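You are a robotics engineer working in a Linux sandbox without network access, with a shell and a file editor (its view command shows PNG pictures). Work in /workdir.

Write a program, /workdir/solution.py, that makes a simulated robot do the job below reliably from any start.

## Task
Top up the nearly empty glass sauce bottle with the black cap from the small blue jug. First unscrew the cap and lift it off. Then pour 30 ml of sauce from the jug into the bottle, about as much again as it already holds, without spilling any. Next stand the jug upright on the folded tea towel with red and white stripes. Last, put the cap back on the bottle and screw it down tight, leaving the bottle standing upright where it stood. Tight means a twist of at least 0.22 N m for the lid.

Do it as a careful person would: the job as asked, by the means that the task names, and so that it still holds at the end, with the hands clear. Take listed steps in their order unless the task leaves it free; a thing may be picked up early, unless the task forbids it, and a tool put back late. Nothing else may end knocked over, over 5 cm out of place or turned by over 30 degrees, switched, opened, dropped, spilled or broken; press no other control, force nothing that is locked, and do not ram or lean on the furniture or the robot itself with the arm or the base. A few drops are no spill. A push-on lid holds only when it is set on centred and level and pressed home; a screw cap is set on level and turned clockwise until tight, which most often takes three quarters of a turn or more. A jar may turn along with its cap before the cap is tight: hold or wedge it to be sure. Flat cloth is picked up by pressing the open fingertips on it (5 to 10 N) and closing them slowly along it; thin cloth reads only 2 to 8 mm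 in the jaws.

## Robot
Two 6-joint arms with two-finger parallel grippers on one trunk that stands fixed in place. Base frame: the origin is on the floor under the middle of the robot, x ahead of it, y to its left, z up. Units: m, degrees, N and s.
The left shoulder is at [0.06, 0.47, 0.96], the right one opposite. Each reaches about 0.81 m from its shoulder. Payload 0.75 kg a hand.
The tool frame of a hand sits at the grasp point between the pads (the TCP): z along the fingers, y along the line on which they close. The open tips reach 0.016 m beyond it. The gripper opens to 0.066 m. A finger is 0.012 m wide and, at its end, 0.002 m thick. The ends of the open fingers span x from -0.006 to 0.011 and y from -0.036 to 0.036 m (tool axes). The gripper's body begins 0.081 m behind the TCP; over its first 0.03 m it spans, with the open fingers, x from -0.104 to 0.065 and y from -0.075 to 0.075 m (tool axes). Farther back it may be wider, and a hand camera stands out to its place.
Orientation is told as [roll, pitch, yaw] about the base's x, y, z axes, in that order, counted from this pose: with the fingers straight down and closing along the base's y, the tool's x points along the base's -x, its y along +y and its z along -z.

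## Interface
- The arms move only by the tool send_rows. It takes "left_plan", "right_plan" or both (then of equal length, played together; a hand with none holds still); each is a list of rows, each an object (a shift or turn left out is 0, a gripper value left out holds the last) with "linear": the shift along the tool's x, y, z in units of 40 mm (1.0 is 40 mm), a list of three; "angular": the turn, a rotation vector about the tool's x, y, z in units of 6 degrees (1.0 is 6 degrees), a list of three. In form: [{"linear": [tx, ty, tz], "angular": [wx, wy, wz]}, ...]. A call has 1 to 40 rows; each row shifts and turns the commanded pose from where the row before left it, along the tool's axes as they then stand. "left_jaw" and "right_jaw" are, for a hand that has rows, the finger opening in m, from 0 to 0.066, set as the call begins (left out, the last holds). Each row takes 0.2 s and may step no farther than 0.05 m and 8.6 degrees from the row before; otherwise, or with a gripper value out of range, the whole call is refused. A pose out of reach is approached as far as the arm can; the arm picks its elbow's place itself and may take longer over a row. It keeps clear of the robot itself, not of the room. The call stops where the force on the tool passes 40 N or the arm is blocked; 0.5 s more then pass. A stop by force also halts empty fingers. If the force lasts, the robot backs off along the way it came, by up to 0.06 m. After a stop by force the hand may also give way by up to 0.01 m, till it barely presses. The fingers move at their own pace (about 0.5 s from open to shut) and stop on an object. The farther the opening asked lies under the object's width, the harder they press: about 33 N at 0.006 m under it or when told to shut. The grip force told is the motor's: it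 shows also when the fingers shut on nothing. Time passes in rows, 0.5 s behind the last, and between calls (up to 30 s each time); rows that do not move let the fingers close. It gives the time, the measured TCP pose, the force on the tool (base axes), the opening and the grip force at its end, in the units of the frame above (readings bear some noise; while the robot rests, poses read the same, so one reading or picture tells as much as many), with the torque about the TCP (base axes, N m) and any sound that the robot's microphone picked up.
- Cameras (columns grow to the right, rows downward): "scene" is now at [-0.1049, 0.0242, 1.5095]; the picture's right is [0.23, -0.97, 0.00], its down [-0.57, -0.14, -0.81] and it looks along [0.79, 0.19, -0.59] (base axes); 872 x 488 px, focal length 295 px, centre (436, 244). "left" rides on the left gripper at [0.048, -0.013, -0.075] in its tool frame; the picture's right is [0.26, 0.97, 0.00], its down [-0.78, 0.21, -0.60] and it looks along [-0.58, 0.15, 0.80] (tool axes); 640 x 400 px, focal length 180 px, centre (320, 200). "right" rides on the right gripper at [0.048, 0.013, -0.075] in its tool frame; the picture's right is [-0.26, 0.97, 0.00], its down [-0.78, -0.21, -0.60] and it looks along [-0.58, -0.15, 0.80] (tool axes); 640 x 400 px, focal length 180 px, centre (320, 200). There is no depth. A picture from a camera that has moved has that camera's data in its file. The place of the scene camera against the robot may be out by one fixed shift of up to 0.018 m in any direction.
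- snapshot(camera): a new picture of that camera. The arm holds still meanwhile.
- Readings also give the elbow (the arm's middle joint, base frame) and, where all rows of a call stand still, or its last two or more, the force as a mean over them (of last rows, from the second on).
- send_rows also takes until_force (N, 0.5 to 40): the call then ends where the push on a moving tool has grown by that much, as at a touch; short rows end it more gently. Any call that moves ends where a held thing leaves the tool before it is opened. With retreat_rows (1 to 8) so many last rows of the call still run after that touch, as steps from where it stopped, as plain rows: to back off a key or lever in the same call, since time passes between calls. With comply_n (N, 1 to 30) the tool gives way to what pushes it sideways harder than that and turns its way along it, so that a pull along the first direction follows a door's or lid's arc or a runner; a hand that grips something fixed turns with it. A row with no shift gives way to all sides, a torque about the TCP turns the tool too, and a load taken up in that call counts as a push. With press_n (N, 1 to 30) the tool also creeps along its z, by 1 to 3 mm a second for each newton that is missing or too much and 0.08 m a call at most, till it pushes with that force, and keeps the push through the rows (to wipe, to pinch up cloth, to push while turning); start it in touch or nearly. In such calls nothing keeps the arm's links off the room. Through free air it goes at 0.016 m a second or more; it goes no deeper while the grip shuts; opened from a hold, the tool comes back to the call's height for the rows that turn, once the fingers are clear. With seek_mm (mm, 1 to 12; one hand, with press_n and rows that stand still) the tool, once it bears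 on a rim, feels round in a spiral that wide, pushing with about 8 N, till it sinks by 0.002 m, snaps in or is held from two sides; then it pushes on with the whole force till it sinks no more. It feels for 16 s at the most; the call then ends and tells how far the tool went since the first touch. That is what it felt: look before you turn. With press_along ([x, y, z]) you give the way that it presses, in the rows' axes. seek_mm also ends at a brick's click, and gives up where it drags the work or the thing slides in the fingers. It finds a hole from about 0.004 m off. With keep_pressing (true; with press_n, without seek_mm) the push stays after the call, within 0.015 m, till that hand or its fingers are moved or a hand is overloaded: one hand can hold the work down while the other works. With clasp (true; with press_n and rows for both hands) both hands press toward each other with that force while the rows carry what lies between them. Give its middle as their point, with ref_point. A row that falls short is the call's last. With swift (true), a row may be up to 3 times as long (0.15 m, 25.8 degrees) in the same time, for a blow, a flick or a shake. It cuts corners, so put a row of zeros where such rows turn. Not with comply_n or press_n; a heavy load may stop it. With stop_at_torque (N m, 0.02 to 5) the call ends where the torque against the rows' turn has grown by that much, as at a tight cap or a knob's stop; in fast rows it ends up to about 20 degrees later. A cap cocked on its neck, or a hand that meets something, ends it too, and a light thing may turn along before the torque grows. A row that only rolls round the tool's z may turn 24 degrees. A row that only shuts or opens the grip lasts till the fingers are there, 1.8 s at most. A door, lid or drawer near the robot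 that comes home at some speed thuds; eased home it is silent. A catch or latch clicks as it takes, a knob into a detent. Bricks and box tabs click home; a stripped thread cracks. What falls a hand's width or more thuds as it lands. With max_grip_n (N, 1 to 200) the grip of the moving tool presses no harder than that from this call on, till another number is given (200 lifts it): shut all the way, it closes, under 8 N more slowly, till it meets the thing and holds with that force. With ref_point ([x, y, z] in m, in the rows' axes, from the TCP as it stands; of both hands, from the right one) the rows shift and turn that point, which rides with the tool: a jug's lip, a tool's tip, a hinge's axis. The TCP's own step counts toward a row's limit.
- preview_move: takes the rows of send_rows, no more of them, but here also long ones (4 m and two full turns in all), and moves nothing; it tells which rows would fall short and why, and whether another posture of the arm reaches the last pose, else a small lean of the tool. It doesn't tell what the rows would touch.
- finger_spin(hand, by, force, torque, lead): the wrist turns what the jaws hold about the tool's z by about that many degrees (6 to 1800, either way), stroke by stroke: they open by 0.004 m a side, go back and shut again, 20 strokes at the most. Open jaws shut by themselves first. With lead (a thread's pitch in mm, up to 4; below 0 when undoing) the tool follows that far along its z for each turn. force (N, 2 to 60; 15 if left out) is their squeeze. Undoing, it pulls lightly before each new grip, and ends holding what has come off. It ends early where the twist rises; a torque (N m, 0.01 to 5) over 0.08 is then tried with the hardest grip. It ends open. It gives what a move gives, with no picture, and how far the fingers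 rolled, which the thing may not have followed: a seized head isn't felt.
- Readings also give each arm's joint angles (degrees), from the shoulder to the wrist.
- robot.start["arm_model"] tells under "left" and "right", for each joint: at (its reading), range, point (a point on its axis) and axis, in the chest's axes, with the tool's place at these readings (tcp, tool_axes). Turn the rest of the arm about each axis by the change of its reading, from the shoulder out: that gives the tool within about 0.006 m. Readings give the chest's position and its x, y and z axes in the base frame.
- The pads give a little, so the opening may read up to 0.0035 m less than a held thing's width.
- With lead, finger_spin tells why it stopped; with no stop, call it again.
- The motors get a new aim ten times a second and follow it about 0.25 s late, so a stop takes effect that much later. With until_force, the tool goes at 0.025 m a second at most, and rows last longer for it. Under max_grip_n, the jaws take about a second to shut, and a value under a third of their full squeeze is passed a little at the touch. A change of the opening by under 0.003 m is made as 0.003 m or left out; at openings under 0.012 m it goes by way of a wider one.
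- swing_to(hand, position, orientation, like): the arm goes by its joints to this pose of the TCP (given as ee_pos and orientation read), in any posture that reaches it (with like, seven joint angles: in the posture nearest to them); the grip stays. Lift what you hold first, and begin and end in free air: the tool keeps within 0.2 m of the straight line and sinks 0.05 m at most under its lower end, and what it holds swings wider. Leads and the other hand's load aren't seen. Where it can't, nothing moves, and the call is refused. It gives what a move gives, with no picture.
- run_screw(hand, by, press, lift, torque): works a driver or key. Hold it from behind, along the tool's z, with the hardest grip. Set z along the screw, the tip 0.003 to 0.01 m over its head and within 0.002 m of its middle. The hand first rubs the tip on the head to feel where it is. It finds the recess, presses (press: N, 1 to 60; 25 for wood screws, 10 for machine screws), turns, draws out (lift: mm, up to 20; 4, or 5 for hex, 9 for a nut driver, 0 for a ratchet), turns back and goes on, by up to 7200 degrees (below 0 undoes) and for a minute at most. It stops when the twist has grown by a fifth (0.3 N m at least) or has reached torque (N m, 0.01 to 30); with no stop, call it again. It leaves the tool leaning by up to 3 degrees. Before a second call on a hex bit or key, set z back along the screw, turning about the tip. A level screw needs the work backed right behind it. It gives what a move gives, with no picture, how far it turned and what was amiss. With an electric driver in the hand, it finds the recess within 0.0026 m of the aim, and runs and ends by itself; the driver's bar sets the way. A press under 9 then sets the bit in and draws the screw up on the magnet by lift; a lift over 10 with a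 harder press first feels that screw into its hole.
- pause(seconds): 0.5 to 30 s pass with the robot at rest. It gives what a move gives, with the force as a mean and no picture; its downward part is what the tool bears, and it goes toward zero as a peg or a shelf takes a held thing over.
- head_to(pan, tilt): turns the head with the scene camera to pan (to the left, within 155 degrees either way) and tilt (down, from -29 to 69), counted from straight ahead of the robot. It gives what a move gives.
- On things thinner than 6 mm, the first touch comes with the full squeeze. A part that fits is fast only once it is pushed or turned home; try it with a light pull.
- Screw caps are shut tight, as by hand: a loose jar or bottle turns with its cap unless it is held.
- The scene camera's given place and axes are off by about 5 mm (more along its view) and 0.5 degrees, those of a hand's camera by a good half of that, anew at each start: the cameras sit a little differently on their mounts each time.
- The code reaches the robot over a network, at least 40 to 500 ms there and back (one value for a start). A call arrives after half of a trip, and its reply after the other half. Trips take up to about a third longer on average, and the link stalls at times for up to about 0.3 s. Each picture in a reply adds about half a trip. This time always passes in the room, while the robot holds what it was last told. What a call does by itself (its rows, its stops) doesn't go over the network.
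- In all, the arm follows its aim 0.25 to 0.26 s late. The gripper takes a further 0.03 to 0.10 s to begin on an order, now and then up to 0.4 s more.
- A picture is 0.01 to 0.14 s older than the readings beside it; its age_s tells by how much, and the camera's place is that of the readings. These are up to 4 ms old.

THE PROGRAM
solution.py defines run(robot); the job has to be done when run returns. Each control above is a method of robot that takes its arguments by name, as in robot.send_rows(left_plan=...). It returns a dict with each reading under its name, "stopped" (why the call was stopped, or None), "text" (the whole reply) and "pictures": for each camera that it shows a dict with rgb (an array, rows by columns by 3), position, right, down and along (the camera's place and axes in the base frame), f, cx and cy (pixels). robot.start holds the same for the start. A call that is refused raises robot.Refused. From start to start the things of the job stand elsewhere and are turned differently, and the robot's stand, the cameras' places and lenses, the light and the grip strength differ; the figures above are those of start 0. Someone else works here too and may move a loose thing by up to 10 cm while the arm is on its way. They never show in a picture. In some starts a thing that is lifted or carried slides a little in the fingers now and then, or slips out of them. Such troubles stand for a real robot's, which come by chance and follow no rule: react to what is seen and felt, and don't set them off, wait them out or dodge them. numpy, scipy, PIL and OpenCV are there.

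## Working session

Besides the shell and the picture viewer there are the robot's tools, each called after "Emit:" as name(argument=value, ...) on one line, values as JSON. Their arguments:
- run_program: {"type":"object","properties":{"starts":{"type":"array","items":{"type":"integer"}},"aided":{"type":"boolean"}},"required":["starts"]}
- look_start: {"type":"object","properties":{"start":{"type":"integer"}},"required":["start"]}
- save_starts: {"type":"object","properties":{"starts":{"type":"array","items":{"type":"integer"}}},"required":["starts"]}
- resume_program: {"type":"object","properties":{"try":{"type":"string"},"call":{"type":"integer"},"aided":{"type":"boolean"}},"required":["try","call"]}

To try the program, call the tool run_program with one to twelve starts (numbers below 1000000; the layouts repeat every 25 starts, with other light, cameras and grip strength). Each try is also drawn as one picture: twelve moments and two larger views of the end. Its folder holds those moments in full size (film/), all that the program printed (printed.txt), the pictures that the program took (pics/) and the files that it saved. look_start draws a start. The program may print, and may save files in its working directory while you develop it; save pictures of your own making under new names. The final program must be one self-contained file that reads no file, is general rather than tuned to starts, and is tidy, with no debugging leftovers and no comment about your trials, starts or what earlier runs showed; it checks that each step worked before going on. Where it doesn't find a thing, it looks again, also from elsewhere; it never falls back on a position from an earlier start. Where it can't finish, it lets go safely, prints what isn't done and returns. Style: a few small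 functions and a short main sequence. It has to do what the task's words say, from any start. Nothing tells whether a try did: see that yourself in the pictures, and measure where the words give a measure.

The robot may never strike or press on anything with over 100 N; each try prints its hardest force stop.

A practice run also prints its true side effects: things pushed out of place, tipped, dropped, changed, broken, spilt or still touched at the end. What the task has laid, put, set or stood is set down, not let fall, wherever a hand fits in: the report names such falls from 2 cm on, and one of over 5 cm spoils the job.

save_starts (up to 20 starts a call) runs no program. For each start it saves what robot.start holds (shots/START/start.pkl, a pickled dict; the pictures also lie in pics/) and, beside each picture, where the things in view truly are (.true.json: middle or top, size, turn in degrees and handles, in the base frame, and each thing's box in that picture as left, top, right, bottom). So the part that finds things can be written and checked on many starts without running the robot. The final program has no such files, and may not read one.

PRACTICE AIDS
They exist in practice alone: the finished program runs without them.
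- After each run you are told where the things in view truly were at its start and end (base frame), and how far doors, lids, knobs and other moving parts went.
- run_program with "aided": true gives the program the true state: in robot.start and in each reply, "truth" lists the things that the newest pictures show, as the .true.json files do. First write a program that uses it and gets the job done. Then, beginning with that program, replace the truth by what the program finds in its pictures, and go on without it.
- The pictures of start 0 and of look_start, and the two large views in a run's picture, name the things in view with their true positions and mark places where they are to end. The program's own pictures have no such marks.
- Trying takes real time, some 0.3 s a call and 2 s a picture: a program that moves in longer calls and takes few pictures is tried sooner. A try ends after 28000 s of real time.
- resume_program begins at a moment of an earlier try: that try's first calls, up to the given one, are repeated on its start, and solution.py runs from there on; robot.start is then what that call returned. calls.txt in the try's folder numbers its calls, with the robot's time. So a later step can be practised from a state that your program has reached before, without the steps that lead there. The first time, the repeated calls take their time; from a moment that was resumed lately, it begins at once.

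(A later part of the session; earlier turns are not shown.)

```bash
cd /workdir; cat src/e_hand.py src/f_plan.py
```

```text
# ---------------------------------------------------------------- hands

PLAY = np.array([0.16, 0.9, 0.4, 0.08, 0.15, 0.1])
SAG = np.array([0, 0.95, 0.4, 0, 0.2, 0])
OPEN, ALOFT, BENT = 0.066, 1.16, 68


def rows_between(start, end):
    way, twist = origin(end - start), spin(inv(start) @ end)
    count = int(max(norm(way) / 0.048, norm(twist) / 8.4)) + 1
    return [{'linear': (way / count @ (start @ turn(*twist * k / count))[:3, :3] / 0.04).tolist(),
             'angular': (twist / count / 6).tolist()} for k in range(count)]


class Hand:
    """An arm with sticky joints: its aim leads by their play while it moves, and rests in the middle of it."""

    def __init__(self, robot, name, readings):
        self.robot, self.name, self.readings = robot, name, readings
        self.side = LEFT if name == 'left' else RIGHT
        self.home, self.aim, self.bias = self.pose, self.pose, -SAG
        self.eye = inv(self.pose) @ find_eye(View(robot.start['pictures'][name]), self.pose, self.opening)
        self.gape, self.held, self.cover = OPEN, None, []

    @property
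    def pose(self):
        roll, pitch, yaw = self.readings[self.name + '_orientation']
        return at(self.readings[self.name + '_ee_pos']) @ turn(z=yaw) @ turn(y=pitch) @ turn(x=roll) @ turn(y=180)

    @property
    def joints(self):
        return inverse(self.side, self.pose)

    @property
    def opening(self):
        return self.readings[self.name + '_grip_width']

    @property
    def load(self):
        """The pose of what the hand holds."""
        if self.held is None:
            raise Trouble(f'the {self.name} hand holds nothing')
        return self.pose @ self.held

    def send(self, rows, jaw=None, **options):
        """Play rows; gives why they were stopped, if they were."""
        if jaw is not None:
            options[self.name + '_jaw'], self.gape = jaw, jaw or self.gape
        for first in range(0, len(rows), 40):
            self.readings.update(self.robot.send_rows(**{self.name + '_plan': rows[first:first + 40]}, **options))
            stopped = self.readings['stopped']
            if stopped:
                self.aim = self.pose
                if 'left the tool' in stopped:
                    self.held = None
                return stopped

    def follow(self, path, jaw=None, rest=True):
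        """Go along a run of joint angles, from its first."""
        aims, way, last = [self.aim], np.zeros(6), path[0]
        for joints in path[1:]:
            moving = np.abs(joints - last) > 0.04
            way, last = np.where(moving, np.sign(joints - last), way), np.where(moving, joints, last)
            aims.append(forward(self.side, joints + self.bias + PLAY * way))
        if rest:
            aims += [aims[-1]] * 3 + [forward(self.side, path[-1] + self.bias)]
        self.aim = aims[-1]
        stopped = self.send([row for pair in zip(aims, aims[1:]) for row in rows_between(*pair)], jaw)
        if stopped:
            raise Trouble(f'the {self.name} hand was stopped: {stopped}')

    def relax(self):
        """Stop pushing on whatever the hand touches."""
        self.follow([self.joints])

    def trace(self, poses, step, angle):
        """The joint angles on straight ways from here through the poses."""
        ways = [glide(start, end, step, angle) for start, end in zip([self.pose, *poses], poses)]
        path = inverse(self.side, np.concatenate([[self.pose], *ways]))
        if leeway(path) < min(-8, leeway(path[:1]) - 1):
            raise Trouble(f'the {self.name} arm cannot go that way')
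        return path

    def move(self, pose, within=0.004, step=0.03, angle=6.0):
        """Go straight to a pose, and correct what the friction leaves."""
        path = self.trace([pose], step, angle)
        self.follow(path)
        for _ in range(3):
            if norm(origin(pose - self.pose)) < within:
                break
            self.bias = np.clip(self.bias + path[-1] - self.joints, -SAG - 1.5, -SAG + 1.5)
            self.follow([self.joints, path[-1]])

    def swing(self, pose, jaw=None):
        """Go to a pose, or as near as the joints allow, by turning them evenly."""
        turns = np.clip(inverse(self.side, folded(self.side, pose, 42)), LOWEST - 4, HIGHEST + 4) - self.joints
        self.bias = -SAG
        self.follow(self.joints + np.outer([0, *easing(int(np.abs(turns).max() / 4) + 3)], turns), jaw)

    def travel(self, pose, jaw=None):
        """Go to a pose by way of the free air over the counter."""
        for stop in (self.pose, pose):
            if stop[2, 3] < ALOFT - 0.02:
                self.swing(raised(self.side, stop, ALOFT - stop[2, 3]))
        self.swing(pose, jaw)

    def climb(self, poses):
        self.follow(inverse(self.side, np.concatenate([[self.pose], poses])))

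    def stair(self, pose):
        """Stretch or fold the arm one joint at a time, as their friction together would read as a push."""
        turns = inverse(self.side, pose) - self.joints
        if abs(turns[ELBOW]) > 3:
            for joint in (SHOULDER, ELBOW) if turns[ELBOW] > 0 else (ELBOW, SHOULDER):
                swung = forward(self.side, self.joints + np.outer(steps(0, turns[joint], 2.5), np.arange(6) == joint))
                self.climb(at(reach(self.side, swung) - reach(self.side, self.pose)) @ self.pose)

    def haul(self, pose, step=0.03, angle=6.0):
        """Carry a load through the open to a pose of the tool."""
        self.stair(folded(self.side, self.pose, BENT))
        self.move(folded(self.side, pose, BENT), 0.01, step, angle)
        self.stair(pose)

    def holding(self, pose, heading):
        """The tool's pose that has the held thing in a pose, but turned so that the fingers point toward a heading."""
        grip = inv(self.held)
        return pose @ turn(z=heading - bearing(grip[:3, 2])) @ grip

    def roll(self, to, step=10, **options):
        """Turn the last joint to an angle; gives whether a stop ended that."""
        angle = self.side * (self.joints[5] - to)
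        count = int(abs(angle) / step) + 1
        self.aim = self.aim @ turn(z=angle)
        return bool(self.send([{'angular': [0, 0, angle / count / 6]}] * count, **options))

    def grip(self, opening):
        self.send([{}] * 4, opening)
        return self.opening

    def let_go(self, back=0.07):
        self.grip(self.gape)
        self.held, self.cover = None, []
        self.move(self.pose @ shift(z=-back), 0.012, 0.015)

    def look(self):
        view = View(self.robot.snapshot(camera=self.name)['pictures'][self.name])
        view.pose = self.pose @ self.eye
        view.hide(finger_shape(self.opening) + self.cover, self.pose)
        view.clear[362:] = 0
        return view

    def find(self, shape, guess, loose, tilt, twist=15, least=0.22, view=None):
        """Where a shape lies by this hand's camera, within about so many metres and degrees of a guess."""
        view = view or self.look()
        pose, quality = locate(view, shape, guess, loose, tilt, twist)
        if quality < least + 0.03:
            pose, quality = best([(pose, quality + 0.01), locate(view, shape, guess, max(loose, 0.025), 10, 30)])
        if quality < least:
            raise Trouble(f'the {self.name} hand does not see its thing where it should be')
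        return pose

    def check(self, shape, twist=10):
        """See how the thing sits in the fingers now; a large change has to be plain to be believed."""
        view = self.look()
        found = fit([view], shape, self.load, self.load, [0.002] * 3 + [2] * 3)
        for loose, tilt, doubt in ((0.008, 9, 0.04), (0.025, 18, 0.08)):
            pose, quality = locate(view, shape, self.load, loose, tilt, twist)
            found = best([found, (pose, quality - doubt)])
            if found[1] > 0.23:
                self.held = inv(self.pose) @ found[0]
                return
# ---------------------------------------------------------------- grips and plans

LIP, MOUTH = np.array([0.0385, 0, 0.1]), 0.168
APPROACH = (20, 0.052, 0.012), (30, 0.007, 0.008)
STATION, ASIDE = shift(0.3, 0.06, 1.05), shift(0.36, -0.36, 1.14)
TILTED = shift(0.3, 0.04, 1.05) @ turn(z=120) @ turn(y=30) @ turn(z=-120)
HAND = np.vstack([box((-26, 27), range(-75, 76, 30), (-81, -111)), box((40, 62), (-25, 25), (-72, -92)),
                  box((-110, -65), (-21, 21), (-88, -135)), box((-35, 35), (-35, 35), (-150, -195, -240)),
                  box((-20, 20), (-50, 50), [-45])])
ARM = box((-30, 30), (-30, 30), (-50, -100, -150, -200))
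BOTTLE_GIRTH, JUG_GIRTH = circle(25, 24, AROUND[::6]), np.vstack([circle(30, 37, AROUND[::6]), box([-55, -72], [0], [40, 80])])
YAWS, SIDES, HEADINGS, AZIMUTHS = np.arange(-180, 180, 15), np.array([1, -1]), np.arange(20, 121, 10), np.arange(30, 211, 15)
ASIDES, FLIPS, DIPS = np.arange(60, 121, 15), np.array([0, 1]), np.array([5, 25, 38])


def neck_grip(heading, dip):
    return shift(z=0.14) @ pointing(heading, dip) @ shift(-0.003, 0, -0.008)


def body_grip(heading):
    return shift(z=0.075) @ pointing(heading, 14) @ shift(-0.003)


def cap_grip(roll):
    return shift(z=0.171) @ pointing(-60, 90, roll) @ shift(-0.001, 0, -0.0045)


def collar_grip(heading, dip):
    return shift(z=0.083) @ pointing(heading, dip) @ shift(-0.003, 0, -0.004)


def handle_grip(side):
    """One finger through the jug's handle, from its right (1) or its left (-1)."""
    (point,), (along,) = handle_line([0.7])
    return at(point) @ turn(y=-bearing(along[::2])) @ turn(x=-90 * side) @ turn(y=30) @ shift(-0.003, 0, -0.001)


def pouring(heading, tilt, rise=0.0, back=0.0):
    """The jug's pose against the bottle's foot. The stream hangs a little behind the lip."""
    height = MOUTH + 0.015 + 0.0007 * max(45 - tilt, 0) + rise
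    return turn(z=heading) @ shift(0.0045 - back, 0, height) @ turn(y=tilt) @ at(-LIP)


def ready(bottle, heading, grip):
    """The right tool's pose before and after the pour, the jug clear above the bottle."""
    return inward(RIGHT, bottle @ pouring(heading, -6, 0.095, 0.035) @ grip, 0.06)


def parked(grip):
    """The right tool's pose that keeps what it holds out of the head's view of the counter."""
    return ASIDE @ turn(z=50 - bearing(grip[..., :3, 2])) @ grip


def outlook(side, tool):
    """The pose from which a hand first looks at what it is to take."""
    straight = bearing(origin(tool) - root(side))
    heading = straight + np.clip(wrap(bearing(tool[..., :3, 2]) - straight), -30, 30)
    return shift(*split(origin(tool))[:2], COUNTER + 0.09) @ pointing(heading, 40) @ shift(z=-0.17)


def lookouts(eye, side, azimuth, flip, dip):
    """A low and a high pose of the left tool against the bottle's foot, to see bottle and jug past the cap."""
    askance = turn(x=np.where((side > 0) == flip, -38, -26)) @ inv(eye)
    return [turn(z=azimuth) @ shift(out, 0, up) @ pointing(180, dip + more, 180 * flip) @ askance
            for out, up, more in ((0.18, 0.165 + dip / 1000, 0), (0.14, 0.295, 22))]


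def bottle_posts(bottle):
    return [(origin(bottle), 0.025, 0.11), (origin(bottle), 0.016, 0.17)]


def jug_posts(jug):
    return [(origin(jug), 0.039, 0.12), (apply(jug, np.array([-0.055, 0, 0])), 0.02, 0.11)]


def apart(points, posts):
    """How far each cloud of points stays from round things that stand on the counter."""
    ways = [(points - place[..., None, :], radius, height) for place, radius, height in posts]
    return np.min([np.hypot(np.maximum(norm(way[..., :2], axis=-1) - radius, 0), np.maximum(way[..., 2] - height, 0)).min(-1)
                   for way, radius, height in ways], 0)


def coming(side, tool):
    """Points of a hand as it comes up to a pose, and of the forearm there."""
    way = blend(outlook(side, tool), tool @ shift(z=-0.085), np.array([0.5, 0.75, 1]))
    bend, roll = split(inverse(side, tool))[4:]
    forearm = apply(tool @ shift(z=-WRIST) @ turn(z=side * roll) @ turn(y=-bend), ARM)
    return np.concatenate([forearm, *(apply(pose, HAND) for pose in (*way, tool @ shift(z=-0.04), tool))], -2)


def rising(side, thing, grip, body):
    """Points of a thing as a hand lifts it."""
    return np.concatenate([apply(raised(side, thing @ grip, rise) @ inv(grip), body) for rise in (0, 0.035, 0.075, 0.11)], -2)


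def around(thing, grip, body):
    """Points of the right hand as it comes for a thing, and of the thing as it is lifted."""
    return np.concatenate([coming(RIGHT, thing @ grip), rising(RIGHT, thing, grip, body)], -2)


def ease(side, *tools, elbow=46):
    """The margin of the joints on the way through these poses. A margin of 1 is ample, one of 0 too tight."""
    tools = np.broadcast_arrays(*tools)
    ways = [blend(start, end, np.array([0.25, 0.5, 0.75, 1])) for start, end in zip(tools, tools[1:])]
    return (leeway(inverse(side, np.concatenate([tools[:1], *ways])), elbow) + 4) / 13


def taking(survey, side, thing, grip, body, rise=0.22):
    """The margins for a hand to come up to a thing and lift it, and for the right hand to carry it aside."""
    tool = thing @ grip
    yield 4 * ease(side, tool)
    yield 0.03 + survey.gap(coming(side, tool) + [0, 0, 0.012]) / 0.05
    yield 0.1 + survey.gap(rising(side, thing, grip, body)) / 0.035
    yield ease(side, tool @ shift(z=-0.085), tool, raised(side, tool, rise), *[parked(grip)] * (side == RIGHT))


def joint(*margins):
    """One margin for several, a little under the least of them."""
    return sum(np.maximum(margin, 1e-4) ** -3 for margin in margins) ** (-1 / 3) - 1e-3


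def rate(margins, *choices):
    """The joint margin for each combination of the choices; the first of the margins sorts out the hopeless."""
    table = np.ones([len(choice) for choice in choices])
    for count in (1, None):
        hopeful = np.argwhere(table > 0)
        for first in range(0, len(hopeful), 500):
            picks = tuple(hopeful[first:first + 500].T)
            table[picks] = joint(*islice(margins(*(np.asarray(choice)[k] for choice, k in zip(choices, picks))), count))
    return table


def shortlist(what, table, *choices, count=None):
    """The combinations that leave room, the roomiest first, and their margins."""
    order = np.argsort(-table, None)[:(table > 0).sum()][:count]
    if not len(order):
        raise Trouble('no room to ' + what)
    return [np.asarray(choice)[k] for choice, k in zip(choices, np.unravel_index(order, table.shape))] + [table.ravel()[order]]


def choose(what, table, *choices):
    return [options[0] for options in shortlist(what, table, *choices)[:-1]]


def plan(what, margins, *choices):
    return choose(what, rate(margins, *choices), *choices)


def spots(survey, least):
    """Poses that lie so deep inside the bare counter, and those inside the towel."""
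    places, ground, cloth = (layer[:100:4, :180:4] for layer in (GRID, survey.ground, survey.cloth))
    return at(places[ground > least]), at(places[cloth > least] + [0, 0, TOWEL])


def footing(depth, spot):
    return (depth[cells(origin(spot))] - 0.029) / 0.035


def plan_bottle_pick(survey, bottle):
    def margins(heading, dip):
        yield from taking(survey, LEFT, upright(bottle), neck_grip(heading, dip), BOTTLE_GIRTH, 0.135)
        yield 1.5 - abs(dip - 30) / 20

    return plan('take the bottle', margins, range(-110, 41, 10), (30, 22, 38))


def plan_body_pick(survey, bottle):
    def margins(heading):
        return taking(survey, RIGHT, upright(bottle), body_grip(heading), BOTTLE_GIRTH)

    return plan('take the open bottle', margins, range(0, 131, 10))[0]


def plan_handle(survey, jug):
    return plan("take the jug's handle", lambda side: taking(survey, RIGHT, jug, handle_grip(side), JUG_GIRTH), SIDES)[0]


def rate_pours(survey, eye, places):
    """The margin of a pour by the bottle's place, the grip's side and the left hand's azimuth, aside, flip and dip."""
    def pourer(place, side, azimuth, aside):
        heading, grip = azimuth - side * aside, handle_grip(side)
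        tools = [place @ pouring(heading, *stage) @ grip for stage in (*APPROACH, [72])]
        yield 4 * ease(RIGHT, tools[1], elbow=63)
        yield ease(RIGHT, parked(grip), ready(place, heading, grip), *tools, elbow=63)
        yield survey.gap(apply(tools[1], HAND)) / 0.05
        yield 3.5 * np.sin(np.radians(aside)) - 2.4

    def watcher(place, side, azimuth, flip, dip):
        low, high = (place @ tool for tool in lookouts(eye, side, azimuth, flip, dip))
        yield 4 * ease(LEFT, low)
        yield ease(LEFT, low, high)
        yield survey.gap(apply(low, HAND)) / 0.05 + 0.1
        yield np.where((side > 0) & (flip > 0), 1.5, 0.65 - dip / 150)

    def between(side, aside, flip, dip):
        lefts = np.concatenate([apply(tool, np.vstack([HAND, box((-15, 15), (-15, 15), [20])]))
                                for tool in lookouts(eye, side, side * aside, flip, dip)], 1)
        rights = np.concatenate([apply(pouring(0, *stage) @ frame, points) for stage in (*APPROACH, [72]) for frame, points in (
            (handle_grip(side), HAND), (shift(0 * side), np.vstack(JUG_BODY[1::2])))], 1)
        yield np.array([cdist(*pair).min() for pair in zip(lefts, rights)]) / 0.04 - 0.3
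        yield np.where((side > 0) == flip, 2, (125 - aside) / 30)

    return joint(rate(pourer, places, SIDES, AZIMUTHS, ASIDES)[..., None, None],
                 rate(watcher, places, SIDES, AZIMUTHS, FLIPS, DIPS)[:, :, :, None],
                 rate(between, SIDES, ASIDES, FLIPS, DIPS)[:, None])


def unlabelled(label):
    """For each azimuth, the margin of seeing the sauce beside a label that faces this way."""
    return (np.abs(wrap(AZIMUTHS - label)) - 58) / 50


def plan_pour(survey, eye, bottle, side):
    """The spout's heading, and the left tool's lookouts."""
    table = rate_pours(survey, eye, upright(bottle)[None])[0, int(side < 0)]
    table = joint(table, unlabelled(bearing(bottle[:3, 0]))[:, None, None, None])
    azimuth, aside, flip, dip = choose('pour', table, AZIMUTHS, ASIDES, FLIPS, DIPS)
    return azimuth - side * aside, lookouts(eye, side, azimuth, flip, dip)


def stand_options(survey, eye, grip):
    """Where to stand the open bottle, from which heading and for which side of the jug's grip, with the margins."""
    places, rests = np.concatenate(spots(survey, 0.035)), spots(survey, 0.05)[1][::3]

    def margins(place, heading):
        yield from taking(survey, RIGHT, place, body_grip(heading), BOTTLE_GIRTH)
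        yield np.maximum(footing(survey.ground, place), np.minimum(footing(survey.cloth, place), 0.3))
        swept = around(place, body_grip(heading), BOTTLE_GIRTH)
        yield np.max([0 * heading] + [apart(swept, [(origin(rest), 0.045, 0.12)]) for rest in rests], 0) / 0.05

    labels = unlabelled(HEADINGS[:, None] - bearing(grip[:3, 2]))
    pours = joint(rate_pours(survey, eye, places).max((3, 4, 5))[:, None], labels[:, None]).max(3)
    table = joint(rate(margins, places, HEADINGS)[..., None], pours)
    return shortlist('stand the bottle', table, places, HEADINGS, SIDES, count=600)


def rate_stands(stands, jugs, sides):
    """The margins of these options with the jug standing by, each out of the way of the hand that comes for the other."""
    places, headings, needs, own = stands
    tools = jugs @ handle_grip(sides)
    for_jug, for_bottle = around(jugs, handle_grip(sides), JUG_GIRTH), around(places, body_grip(headings), BOTTLE_GIRTH)

    def margins(j, k):
        near = np.min([norm(origin(places[k] - poses[j])[:, :2], axis=1) for poses in (jugs, tools)], 0)
        yield np.where(sides[j] == needs[k], (near - 0.075) / 0.05, 0)
        yield own[k]
        yield (apart(for_jug[j], [(origin(places[k]), 0.024, 0.17)]) - 0.005) / 0.05
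        yield apart(for_bottle[k], jug_posts(jugs[j])) / 0.05

    return rate(margins, range(len(jugs)), range(len(places)))


def plan_stand(survey, eye, grip, jug, side):
    """Where the right hand stands the open bottle, and from which heading."""
    stands = stand_options(survey, eye, grip)
    k, = choose('stand the bottle', rate_stands(stands, jug[None], side[None])[0], range(len(stands[0])))
    return stands[0][k], stands[1][k]


def plan_jug_move(survey, eye, grip, start):
    """How the left hand takes the jug, and where it stands it for the right hand, leaving room for the bottle."""
    def picking(heading, dip):
        yield from taking(survey, LEFT, start, collar_grip(heading, dip), JUG_GIRTH, 0.165)
        yield (abs(wrap(2 * heading + 180)) / 2 - 35) / 25
        yield (dip - 25) / 17

    def retaking(place, yaw, side):
        yield from taking(survey, RIGHT, place @ turn(z=yaw), handle_grip(side), JUG_GIRTH)
        yield footing(survey.ground, place)

    def placing(j, k):
        yield from taking(survey, LEFT, jugs[j], grips[k], JUG_GIRTH, 0.165)
        yield ease(LEFT, raised(LEFT, start @ grips[k], 0.07), raised(LEFT, jugs[j] @ grips[k], 0.07))
        yield joint(picked[k], retaken[j])

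    ways, places = (range(0, 360, 10), (45, 38, 31)), spots(survey, 0.04)[0]
    *ways, picked = shortlist('take the jug', rate(picking, *ways), *ways, count=30)
    places, yaws, sides, retaken = shortlist('move the jug', rate(retaking, places, YAWS, SIDES), places, YAWS, SIDES)
    grips, jugs = collar_grip(*ways), places @ turn(z=yaws)
    table = rate(placing, range(len(jugs)), range(len(grips)))
    fair, placed = shortlist('move the jug', table.max(1), range(len(jugs)), count=250)
    stood = rate_stands(stand_options(survey, eye, grip), jugs[fair], sides[fair]).max(1)
    j, = choose('move the jug', joint(placed, stood), fair)
    return grips[table[j].argmax()], jugs[j]


def plan_height(survey, grip, start, end):
    """How high the left hand carries the jug: low, unless something stands in the way."""
    tools = [raised(LEFT, jug @ grip, 0.065) for jug in (start, end)]
    tools = [tools[0], *(folded(LEFT, tool, BENT) for tool in tools), tools[1]]
    way = np.concatenate([blend(*pair, np.linspace(0, 1, 12)) for pair in zip(tools, tools[1:])]) @ inv(grip)
    return 0.065 if survey.gap(apply(way, np.vstack(JUG_BODY[:2] + JUG_HANDLE[-5:]))).min() > 0.025 else 0.165


def plan_rest(survey, grip, swept):
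    """The jug's pose on the towel, away from the points of the hand that will come for the bottle."""
    def margins(place, yaw):
        yield from taking(survey, RIGHT, place @ turn(z=yaw), grip, JUG_GIRTH)
        yield footing(survey.cloth, place)
        yield apart(swept, jug_posts(place @ turn(z=yaw))) / 0.05

    place, yaw = plan('stand the jug on the towel', margins, spots(survey, 0.045)[1], YAWS)
    return place @ turn(z=yaw)


def plan_anywhere(survey, side, grip):
    """A pose on the bare counter for what a hand holds."""
    def margins(place, yaw):
        yield from taking(survey, side, place @ turn(z=yaw), grip, JUG_GIRTH)
        yield footing(survey.ground, place)

    place, yaw = plan('put a thing down', margins, spots(survey, 0.04)[0], YAWS)
    return place @ turn(z=yaw)
```

```bash
cd /workdir; cat src/g_job.py
```

```text
# ---------------------------------------------------------------- finding, taking and setting down

def scene(job):
    return View(job.robot.snapshot(camera='scene')['pictures']['scene'])


def pictures(job):
    """Pictures of the counter: from the head, from the head turned, then from an empty hand."""
    yield scene(job)
    for pan in (32, -12, 10):
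        job.robot.head_to(pan=pan, tilt=40)
        yield scene(job)
    for hand in (job.left, job.right):
        if hand.held is None:
            hand.swing(shift(0.38, 0.16 * hand.side, 1.2) @ pointing(-30 * hand.side, 40))
            view = hand.look()
            hand.swing(hand.home)
            yield view


def seek(job, shape, name):
    """Where a thing stands, and the head's picture of the counter."""
    for count, view in enumerate(pictures(job)):
        pose, quality = search(view, shape)
        if find_towel(view)[cells(origin(pose))]:
            pose, quality = best([(pose, quality), search(view, shape, origin(pose) + [0, 0, TOWEL])])
        if quality > 0.27:
            return pose, view if count < 4 else scene(job)
    raise Trouble(f'the {name} is not to be seen on the counter')


def bottle_now(job):
    return bottle_shape(job.level, capped=job.capped)


def approach(hand, shape, guess, least):
    """A first look at a thing from near by."""
    pose = hand.find(shape, guess, 0.04, 7, 20, least)
    if norm(middle_of(shape, pose) - middle_of(shape, guess)) > 0.055:
        raise Trouble(f'what the {hand.name} hand came for has moved')
    return pose


def take(hand, shape, guess, grip, width, backs, least=0.19):
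    """Home in on a thing that is in view and shut on it; grip gives the tool's pose for a pose of the thing."""
    pose = approach(hand, shape, guess, least)
    for back, loose, tilt in zip(backs, (0.015, 0.006), (4, 2)):
        hand.move(grip(pose) @ shift(z=-back), 0.003)
        pose = hand.find(shape, pose, loose, tilt, least=least)
    hand.move(grip(pose), 0.0015, 0.01)
    held = inv(hand.pose) @ pose
    if abs(hand.grip(0) - width) > 0.003:
        raise Trouble(f'the {hand.name} hand did not get a proper hold')
    hand.held = held
    return pose


def grasp(job, hand, shape, seen, grip, width, backs, opening=OPEN):
    """Shut on a thing that the head has seen on the counter; gives its pose by this hand's readings."""
    hand.travel(outlook(hand.side, grip(seen)), opening)
    pose = take(hand, shape, job.drift @ seen, grip, width, backs, 0.22)
    job.drift = at(origin(pose - seen))
    return pose


def lift_off(hand, shape):
    """Raise a thing a little, and put it back if it does not sit firmly."""
    stood, grasped, width = hand.load, hand.held, hand.opening
    hand.climb(raised(hand.side, hand.pose, steps(0, 0.035, 0.006)))
    hand.check(shape)
    slid = hand.held @ inv(grasped)
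    if norm(origin(slid)) > 0.01 or norm(spin(slid)[:2]) > 16 or abs(hand.opening - width) > 0.0025:
        set_down(hand, stood @ inv(hand.held), 0.04)
        raise Trouble(f'what the {hand.name} hand lifted slid in its fingers')


def hoist(job, hand, height):
    rise = COUNTER + job.drift[2, 3] + height - hand.load[2, 3]
    if rise > 0.01:
        hand.climb(raised(hand.side, hand.pose, steps(0, rise, 0.018), 0))


def lower(hand, tool):
    """Sink toward a pose of the tool till the hand no longer follows, and leave its load there."""
    hand.climb(raised(hand.side, tool, steps((hand.pose - tool)[2, 3], 0.035, 0.018)))
    path, lags = inverse(hand.side, raised(hand.side, hand.pose, np.arange(0, -0.1, -0.005))), []
    for step in zip(path, path[1:]):
        hand.follow(step, rest=False)
        lags.append(hand.pose[2, 3] - forward(hand.side, step[1])[2, 3])
        if lags[-1] > min(lags) + 0.008:
            hand.relax()
            hand.let_go()
            return hand.travel(hand.home)
    raise Trouble(f'the {hand.name} hand finds nothing to set its thing on')


def set_down(hand, tool, height):
    hand.haul(raised(hand.side, tool, height), 0.022, 4.5)
    lower(hand, tool)


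def put_down(job, hand):
    """Stand what a hand holds anywhere on the bare counter."""
    hoist(job, hand, 0.22)
    grip = inv(hand.held)
    set_down(hand, job.drift @ plan_anywhere(Survey(scene(job)), hand.side, grip) @ grip, 0.2)


def park(job):
    """Take what the right hand holds out of the head's view of the counter."""
    right = job.right
    if norm(origin(right.load - ASIDE)) > 0.05:
        if right.load[2, 3] < COUNTER + 0.18:
            hoist(job, right, 0.22)
        right.haul(parked(inv(right.held)))


def fetch_by_neck(job):
    """The left hand lifts the shut bottle."""
    shape = bottle_now(job)
    seen, view = seek(job, shape, 'bottle')
    heading, dip = plan_bottle_pick(Survey(view, [(shape, seen)]), seen)
    stood = grasp(job, job.left, shape, seen, lambda pose: upright(pose) @ neck_grip(heading, dip), 0.024, [0.05])
    job.first = job.first or SimpleNamespace(seen=seen, stood=stood, heading=heading, dip=dip)
    lift_off(job.left, shape)
    hoist(job, job.left, 0.135)


def fetch_by_body(job):
    """The right hand lifts the bottle, anew if that has slid down to its shoulder."""
    if job.right.held is not None and job.right.opening < 0.042:
        job.right.check(bottle_now(job))
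        put_down(job, job.right)
    if job.right.held is None:
        shape = bottle_now(job)
        seen, view = seek(job, shape, 'bottle')
        heading = plan_body_pick(Survey(view, [(shape, seen)], jug_posts(job.jug)), seen)
        grasp(job, job.right, shape, seen, lambda pose: upright(pose) @ body_grip(heading), 0.046, (0.085, 0.05))
        lift_off(job.right, shape)
        park(job)


def fetch_jug(job):
    """The right hand lifts the jug by its handle."""
    if job.right.held is None:
        seen, view = seek(job, JUG, 'jug')
        job.side = plan_handle(Survey(view, [(JUG, seen)]), seen)
        grasp(job, job.right, JUG, seen, lambda pose: pose @ handle_grip(job.side), 0.009, (0.06, 0.03), 0.032)
        lift_off(job.right, JUG)
    park(job)


# ---------------------------------------------------------------- the cap

def offer(job):
    """Hold the bottle aslant, its top toward the left hand; gives its shape with the sauce lying level."""
    right = job.right
    if lean(right.load) < 15:
        right.move(right.holding(STATION, 90), 0.01)
        right.move(right.holding(TILTED, 90))
    shape = bottle_shape(job.level, right.load[2, :3], job.capped)
    right.check(shape[job.capped:])
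    return shape


def grip_cap(job, roll):
    """Shut the left hand on the cap, which is on the bottle."""
    left = job.left
    left.swing(TILTED @ cap_grip(roll) @ shift(0.04, 0, -0.09), 0.048)
    shape = offer(job)
    take(left, shape, job.right.load, lambda pose: upright(pose) @ cap_grip(roll), 0.0285, (0.045, 0.022))
    left.check(shape)
    left.held = turn(x=180) @ upright(turn(x=180) @ left.held @ shift(z=0.1558))
    left.cover = [apply(left.held @ shift(z=-0.1558), piece) for piece in CAP]


def withdraw(job):
    """Draw the left hand away from the bottle, with the cap if a light pull shows it loose."""
    left, right = job.left, job.right
    before = inv(right.pose) @ left.pose
    left.follow(left.trace([left.pose @ shift(z=-0.014)], 0.004, 2))
    job.capped = bool((inv(right.pose @ before) @ left.pose)[2, 3] > -0.007 or left.opening < 0.02)
    if job.capped:
        left.relax()
        left.let_go()
    else:
        left.move(left.pose @ shift(z=-0.05), 0.01, 0.01)


def seat_cap(job, across):
    """Hook the cap's lower edge over the neck, tip it on, and leave it there if the thread takes it."""
    left, right = job.left, job.right

    def over(bottle, ahead, height, tilt):
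        return upright(bottle) @ turn(z=90) @ shift(ahead / 1000, across, MOUTH + height / 1000) @ turn(y=tilt) @ inv(left.held)

    def feel(*keys):
        left.follow(left.trace([over(bottle, *key) for key in keys], 0.002, 2), rest=False)
        return [1000 * ((inv(base) @ left.load)[2, 3] - MOUTH) for base in (bottle, right.pose @ link)]

    if lean(right.load) < 15:
        left.swing(over(TILTED, 5, 80, 22))
    shape, bottle = offer(job), right.load
    for height, loose, tilt in ((45, 0.03, 7), (20, 0.008, 3), (12, 0.004, 2)):
        left.move(over(bottle, 5, height, 22), 0.002)
        bottle = left.find(shape, bottle, loose, tilt, least=0.19)
    link = inv(right.pose) @ bottle
    left.move(over(bottle, 5, 10, 22), 0.001)
    touch, rim = feel((5, -6, 22))
    sunk = rim - feel((5, touch + 2, 22), (-6, touch + 1.5, 22), (-5, touch - 4, 0), (-1, touch - 12, 0))[1]
    job.turned = 0
    if sunk > 1:
        twist(job, -160, step=6, stop_at_torque=0.35)
        left.relax()
    withdraw(job)


def twist(job, to, **options):
    """Turn the cap till the last joint has an angle; gives whether the cap stopped that, and how far it went."""
    start = job.left.joints[5]
    stopped = job.left.roll(to, **options)
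    job.turned += start - job.left.joints[5]
    return stopped and job.left.held is not None, start - job.left.joints[5]


def tighten(job):
    """Turn the cap clockwise; gives whether it resisted twice at the same place."""
    for count in range(5):
        stopped, angle = twist(job, -160, step=6, stop_at_torque=0.35)
        if not stopped or (count and angle < 30):
            return stopped
    return False


# ---------------------------------------------------------------- the sauce

FIRST_LEVEL, WANTED, PER_MM, PER_DEGREE = 24, 30, 1.51, 2.15


class Pour:
    """The jug over the open bottle, watched by the left hand. Pictures and the jug are told from the bottle's foot."""

    def __init__(self, job, seen, heading):
        self.job, self.left, self.right, self.heading = job, job.left, job.right, heading
        self.bottle, self.base, self.held = job.drift @ seen, upright(job.drift @ seen), job.right.held

    @property
    def jug(self):
        return inv(self.base) @ self.right.pose @ self.held

    def steer(self, *stage):
        self.right.move(self.base @ pouring(self.heading, *stage) @ inv(self.held), 0.002, 0.01, 2)

    def look(self, lookout=None):
        """A picture from where the left hand is, or from a lookout."""
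        if lookout is not None and norm(origin(upright(self.bottle) @ lookout - self.left.pose)) > 0.015:
            self.left.move(upright(self.bottle) @ lookout, 0.01)
        view = self.left.look()
        if lookout is not None:
            self.bottle = self.left.find(bottle_now(self.job), self.bottle, 0.01, 4, view=view)
        elif fit([view], bottle_now(self.job), self.bottle, self.bottle, [0.001] * 3 + [0.5] * 3)[1] < 0.2:
            raise Trouble('the bottle is no longer under the spout')
        view.pose = inv(upright(self.bottle)) @ view.pose
        return view

    def align(self, lookouts, loose, tilt):
        """Find the jug from two heights, as one picture does not tell how far away it is."""
        views = [self.look(lookout) for lookout in lookouts]
        jug = self.left.find(JUG, self.jug, loose, tilt, tilt, view=views[0])
        depths = np.outer(np.linspace(-0.02, 0.02, 9), views[0].ray(views[0].project(middle_of(JUG, jug))))
        jug, quality = best(fit(views, JUG, guess, jug, [0.02] * 3 + [10] * 3) for guess in at(depths) @ jug)
        if quality < 0.22:
            raise Trouble('the two pictures of the jug do not agree')
        self.base = at(apply(self.right.pose @ self.held, LIP) - apply(jug, LIP))
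        self.held = inv(self.right.pose) @ self.base @ jug

    def track(self, view):
        """Correct the lip's place across the line of sight."""
        lip = apply(self.left.find(JUG, self.jug, 0.005, 2.5, 2.5, view=view), LIP)
        miss, sight = lip - apply(self.jug, LIP), view.ray(view.project(lip))
        miss -= sight * (miss @ sight)
        if norm(miss) > 0.008:
            raise Trouble('the jug has slid in the fingers')
        self.base = at(-miss) @ self.base

    def trickle(self):
        """Tilt the jug bit by bit till the sauce has risen far enough."""
        job, tilt, bottle = self.job, APPROACH[-1][0], inv(upright(self.bottle)) @ self.bottle
        view = self.look()
        error = gauge(view, bottle, job.level - 2) - job.level
        while (missing := WANTED - PER_MM * (job.level - FIRST_LEVEL)) > 1.5:
            tilt += np.clip(0.75 * missing / PER_DEGREE, 0.8, 3.5)
            if tilt > 88:
                raise Trouble('the jug gives no more sauce')
            self.track(view)
            self.steer(tilt)
            job.robot.pause(seconds=1.5 if missing < 15 else 0.5)
            view = self.look()
            job.level = gauge(view, bottle, job.level + error) - error

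    def leave(self):
        """Tilt the jug back, let it drip off, and take both hands away."""
        if self.right.held is not None and lean(self.jug) > 12:
            if lean(self.jug) > 34:
                self.steer(max(lean(self.jug) - 14, 32), 0.003)
                self.job.robot.pause(seconds=1.5)
            self.right.move(ready(self.base, self.heading, inv(self.held)), 0.01)
            park(self.job)
        self.left.travel(self.left.home)


def find_pour(job):
    """Where the open bottle stands, the spout's heading for it, and the left hand's lookouts."""
    seen, view = seek(job, bottle_now(job), 'open bottle')
    return seen, *plan_pour(Survey(view, [(bottle_now(job), seen)]), job.left.eye, seen, job.side)


# ---------------------------------------------------------------- the steps of the job

def lift_bottle(job):
    """take up the bottle"""
    left, right = job.left, job.right
    if right.held is None:
        if left.held is None:
            fetch_by_neck(job)
        label = -bearing(inv(left.held)[:3, 2])
        left.haul(left.holding(STATION, -55 + np.clip(wrap(-40 - label), -30, 40)))
        right.swing(STATION @ body_grip(90) @ shift(z=-0.12))
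        take(right, BOTTLE[2:], left.load, lambda pose: upright(pose) @ body_grip(90), 0.046, [0.06])
        left.let_go(0.1)
        left.swing(left.home)
    right.check(BOTTLE[1:])
    right.haul(parked(inv(right.held)))


def move_jug(job):
    """stand the jug where the right hand can take its handle"""
    left = job.left
    if left.held is None:
        seen, view = seek(job, JUG, 'jug')
        survey = Survey(view, [(JUG, seen)])
        grip, job.jug = plan_jug_move(survey, left.eye, inv(job.right.held), seen)
        job.height = plan_height(survey, grip, seen, job.jug)
        grasp(job, left, JUG, seen, lambda pose: pose @ grip, 0.06, (0.085, 0.055))
        lift_off(left, JUG)
    hoist(job, left, job.height)
    set_down(left, job.drift @ job.jug @ inv(left.held), job.height)
    job.jug, view = seek(job, JUG, 'jug')
    job.side = plan_handle(Survey(view, [(JUG, job.jug)]), job.jug)


def unscrew(job):
    """unscrew the cap and lift it off"""
    left, right = job.left, job.right
    if job.capped:
        fetch_by_body(job)
        grip_cap(job, 160)
        left.roll(160)
        withdraw(job)
    if job.capped:
        raise Trouble('the cap is still on')
    left.swing(left.home)
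    right.move(right.holding(STATION, 90), 0.01)
    right.haul(parked(inv(right.held)))


def stand_bottle(job):
    """stand the open bottle near the jug"""
    right = job.right
    fetch_by_body(job)
    park(job)
    right.check(bottle_now(job))
    job.jug, view = seek(job, JUG, 'jug')
    job.side = plan_handle(Survey(view, [(JUG, job.jug)]), job.jug)
    place, job.heading = plan_stand(Survey(view), job.left.eye, inv(right.held), job.jug, job.side)
    set_down(right, right.holding(at(0.7 * origin(job.drift)) @ place, job.heading), 0.2)
    find_pour(job)


def pour(job):
    """pour 30 ml into the bottle"""
    fetch_jug(job)
    seen, heading, (low, high) = find_pour(job)
    stream = Pour(job, seen, heading)
    try:
        job.left.travel(stream.base @ high)
        stream.bottle = approach(job.left, bottle_now(job), stream.bottle, 0.22)
        job.right.move(ready(stream.base, heading, inv(stream.held)), 0.01)
        stream.steer(*APPROACH[0])
        stream.align((low, high), 0.03, 10)
        stream.steer(*APPROACH[1])
        stream.align((high, low), 0.008, 4)
        stream.trickle()
    finally:
        stream.leave()


def rest_jug(job):
    """stand the jug on the towel"""
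    right = job.right
    fetch_jug(job)
    right.check(JUG)
    bottle, view = seek(job, bottle_now(job), 'open bottle')
    survey = Survey(view, posts=bottle_posts(bottle))
    place = plan_rest(survey, inv(right.held), around(upright(bottle), body_grip(job.heading), BOTTLE_GIRTH))
    tool = job.drift @ place @ inv(right.held)
    right.haul(raised(RIGHT, tool, 0.19), 0.022, 4.5)
    towel = find_towel(scene(job))
    if (towel & survey.towel).any() and (towel & ~survey.towel).sum() > 0.2 * survey.towel.sum():
        raise Trouble('the towel has moved')
    lower(right, tool)
    job.jug, quality = search(scene(job), JUG, origin(place))
    if quality < 0.25 or survey.cloth[cells(origin(job.jug))] < 0.022:
        raise Trouble('the jug does not stand well on the towel')


def screw_on(job):
    """put the cap back on and screw it tight"""
    left = job.left
    fetch_by_body(job)
    if left.held is not None:
        seat_cap(job, next(job.offsets))
        if not job.capped:
            raise Trouble('the cap did not go onto the neck')
    job.capped = True
    grip_cap(job, -160)
    resisted = tighten(job)
    if resisted and job.turned < 150:
        twist(job, 160)
    withdraw(job)
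    if not job.capped or job.turned < (150 if resisted else 600):
        raise Trouble('the cap is not tight')
    left.swing(left.home)


def return_bottle(job):
    """stand the bottle where it stood"""
    left, right, first, shape = job.left, job.right, job.first, bottle_now(job)
    if left.held is None and right.held is None:
        fetch_by_neck(job)
    elif left.held is None:
        right.move(right.holding(STATION, 90), 0.01)
        right.check(shape[1:], 90)
        heading = -55 + np.clip(wrap(bearing(right.load[:3, 0]) - bearing(first.stood[:3, 0]) + first.heading + 55), -30, 40)
        left.swing(shift(z=-0.045) @ STATION @ neck_grip(heading, first.dip) @ shift(z=-0.12), OPEN)
        take(left, shape, right.load, lambda pose: upright(pose) @ neck_grip(heading, first.dip), 0.024, [0.06])
        right.let_go(0.1)
        right.swing(right.home)
        left.check(shape)
    set_down(left, left.holding(upright(first.stood), first.heading), 0.135)
    bottle, quality = search(scene(job), shape, origin(first.seen))
    if quality < 0.22 or norm(origin(bottle - first.seen)) > 0.03:
        raise Trouble('the bottle does not stand where it stood')


STEPS = [lift_bottle, move_jug, unscrew, stand_bottle, pour, rest_jug, screw_on, return_bottle]


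def recover(job):
    """Send the empty hands home, and a hand that has the cap on the bottle."""
    for hand in (job.left, job.right):
        if hand.opening < 0.004 or (job.capped and hand.cover):
            hand.held = None
        if hand.held is None and norm(origin(hand.pose - hand.home)) > 0.04:
            with suppress(Trouble):
                hand.let_go()
            hand.travel(hand.home)


def attempt(step, job):
    """Try a step a few times; gives whether it worked."""
    for _ in range(5):
        try:
            step(job)
            return True
        except (Trouble, job.robot.Refused) as trouble:
            print(f'Trying to {step.__doc__}: {trouble}.')
        with suppress(Trouble, job.robot.Refused):
            recover(job)
    return False


def give_up(job):
    """Stand whatever the hands still hold on the counter."""
    for hand in (job.right, job.left):
        with suppress(Trouble, job.robot.Refused):
            put_down(job, hand)


def run(robot):
    readings = dict(robot.start)
    job = SimpleNamespace(robot=robot, left=Hand(robot, 'left', readings), right=Hand(robot, 'right', readings),
                          drift=np.eye(4), first=None, level=FIRST_LEVEL, capped=True, turned=0,
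                          offsets=cycle((0, 0.0015, -0.0015, 0.003, -0.003)))
    for count, step in enumerate(STEPS):
        if not attempt(step, job):
            give_up(job)
            return print('Not done:', '; '.join(step.__doc__ for step in STEPS[count:]))
    print('Done.')
```

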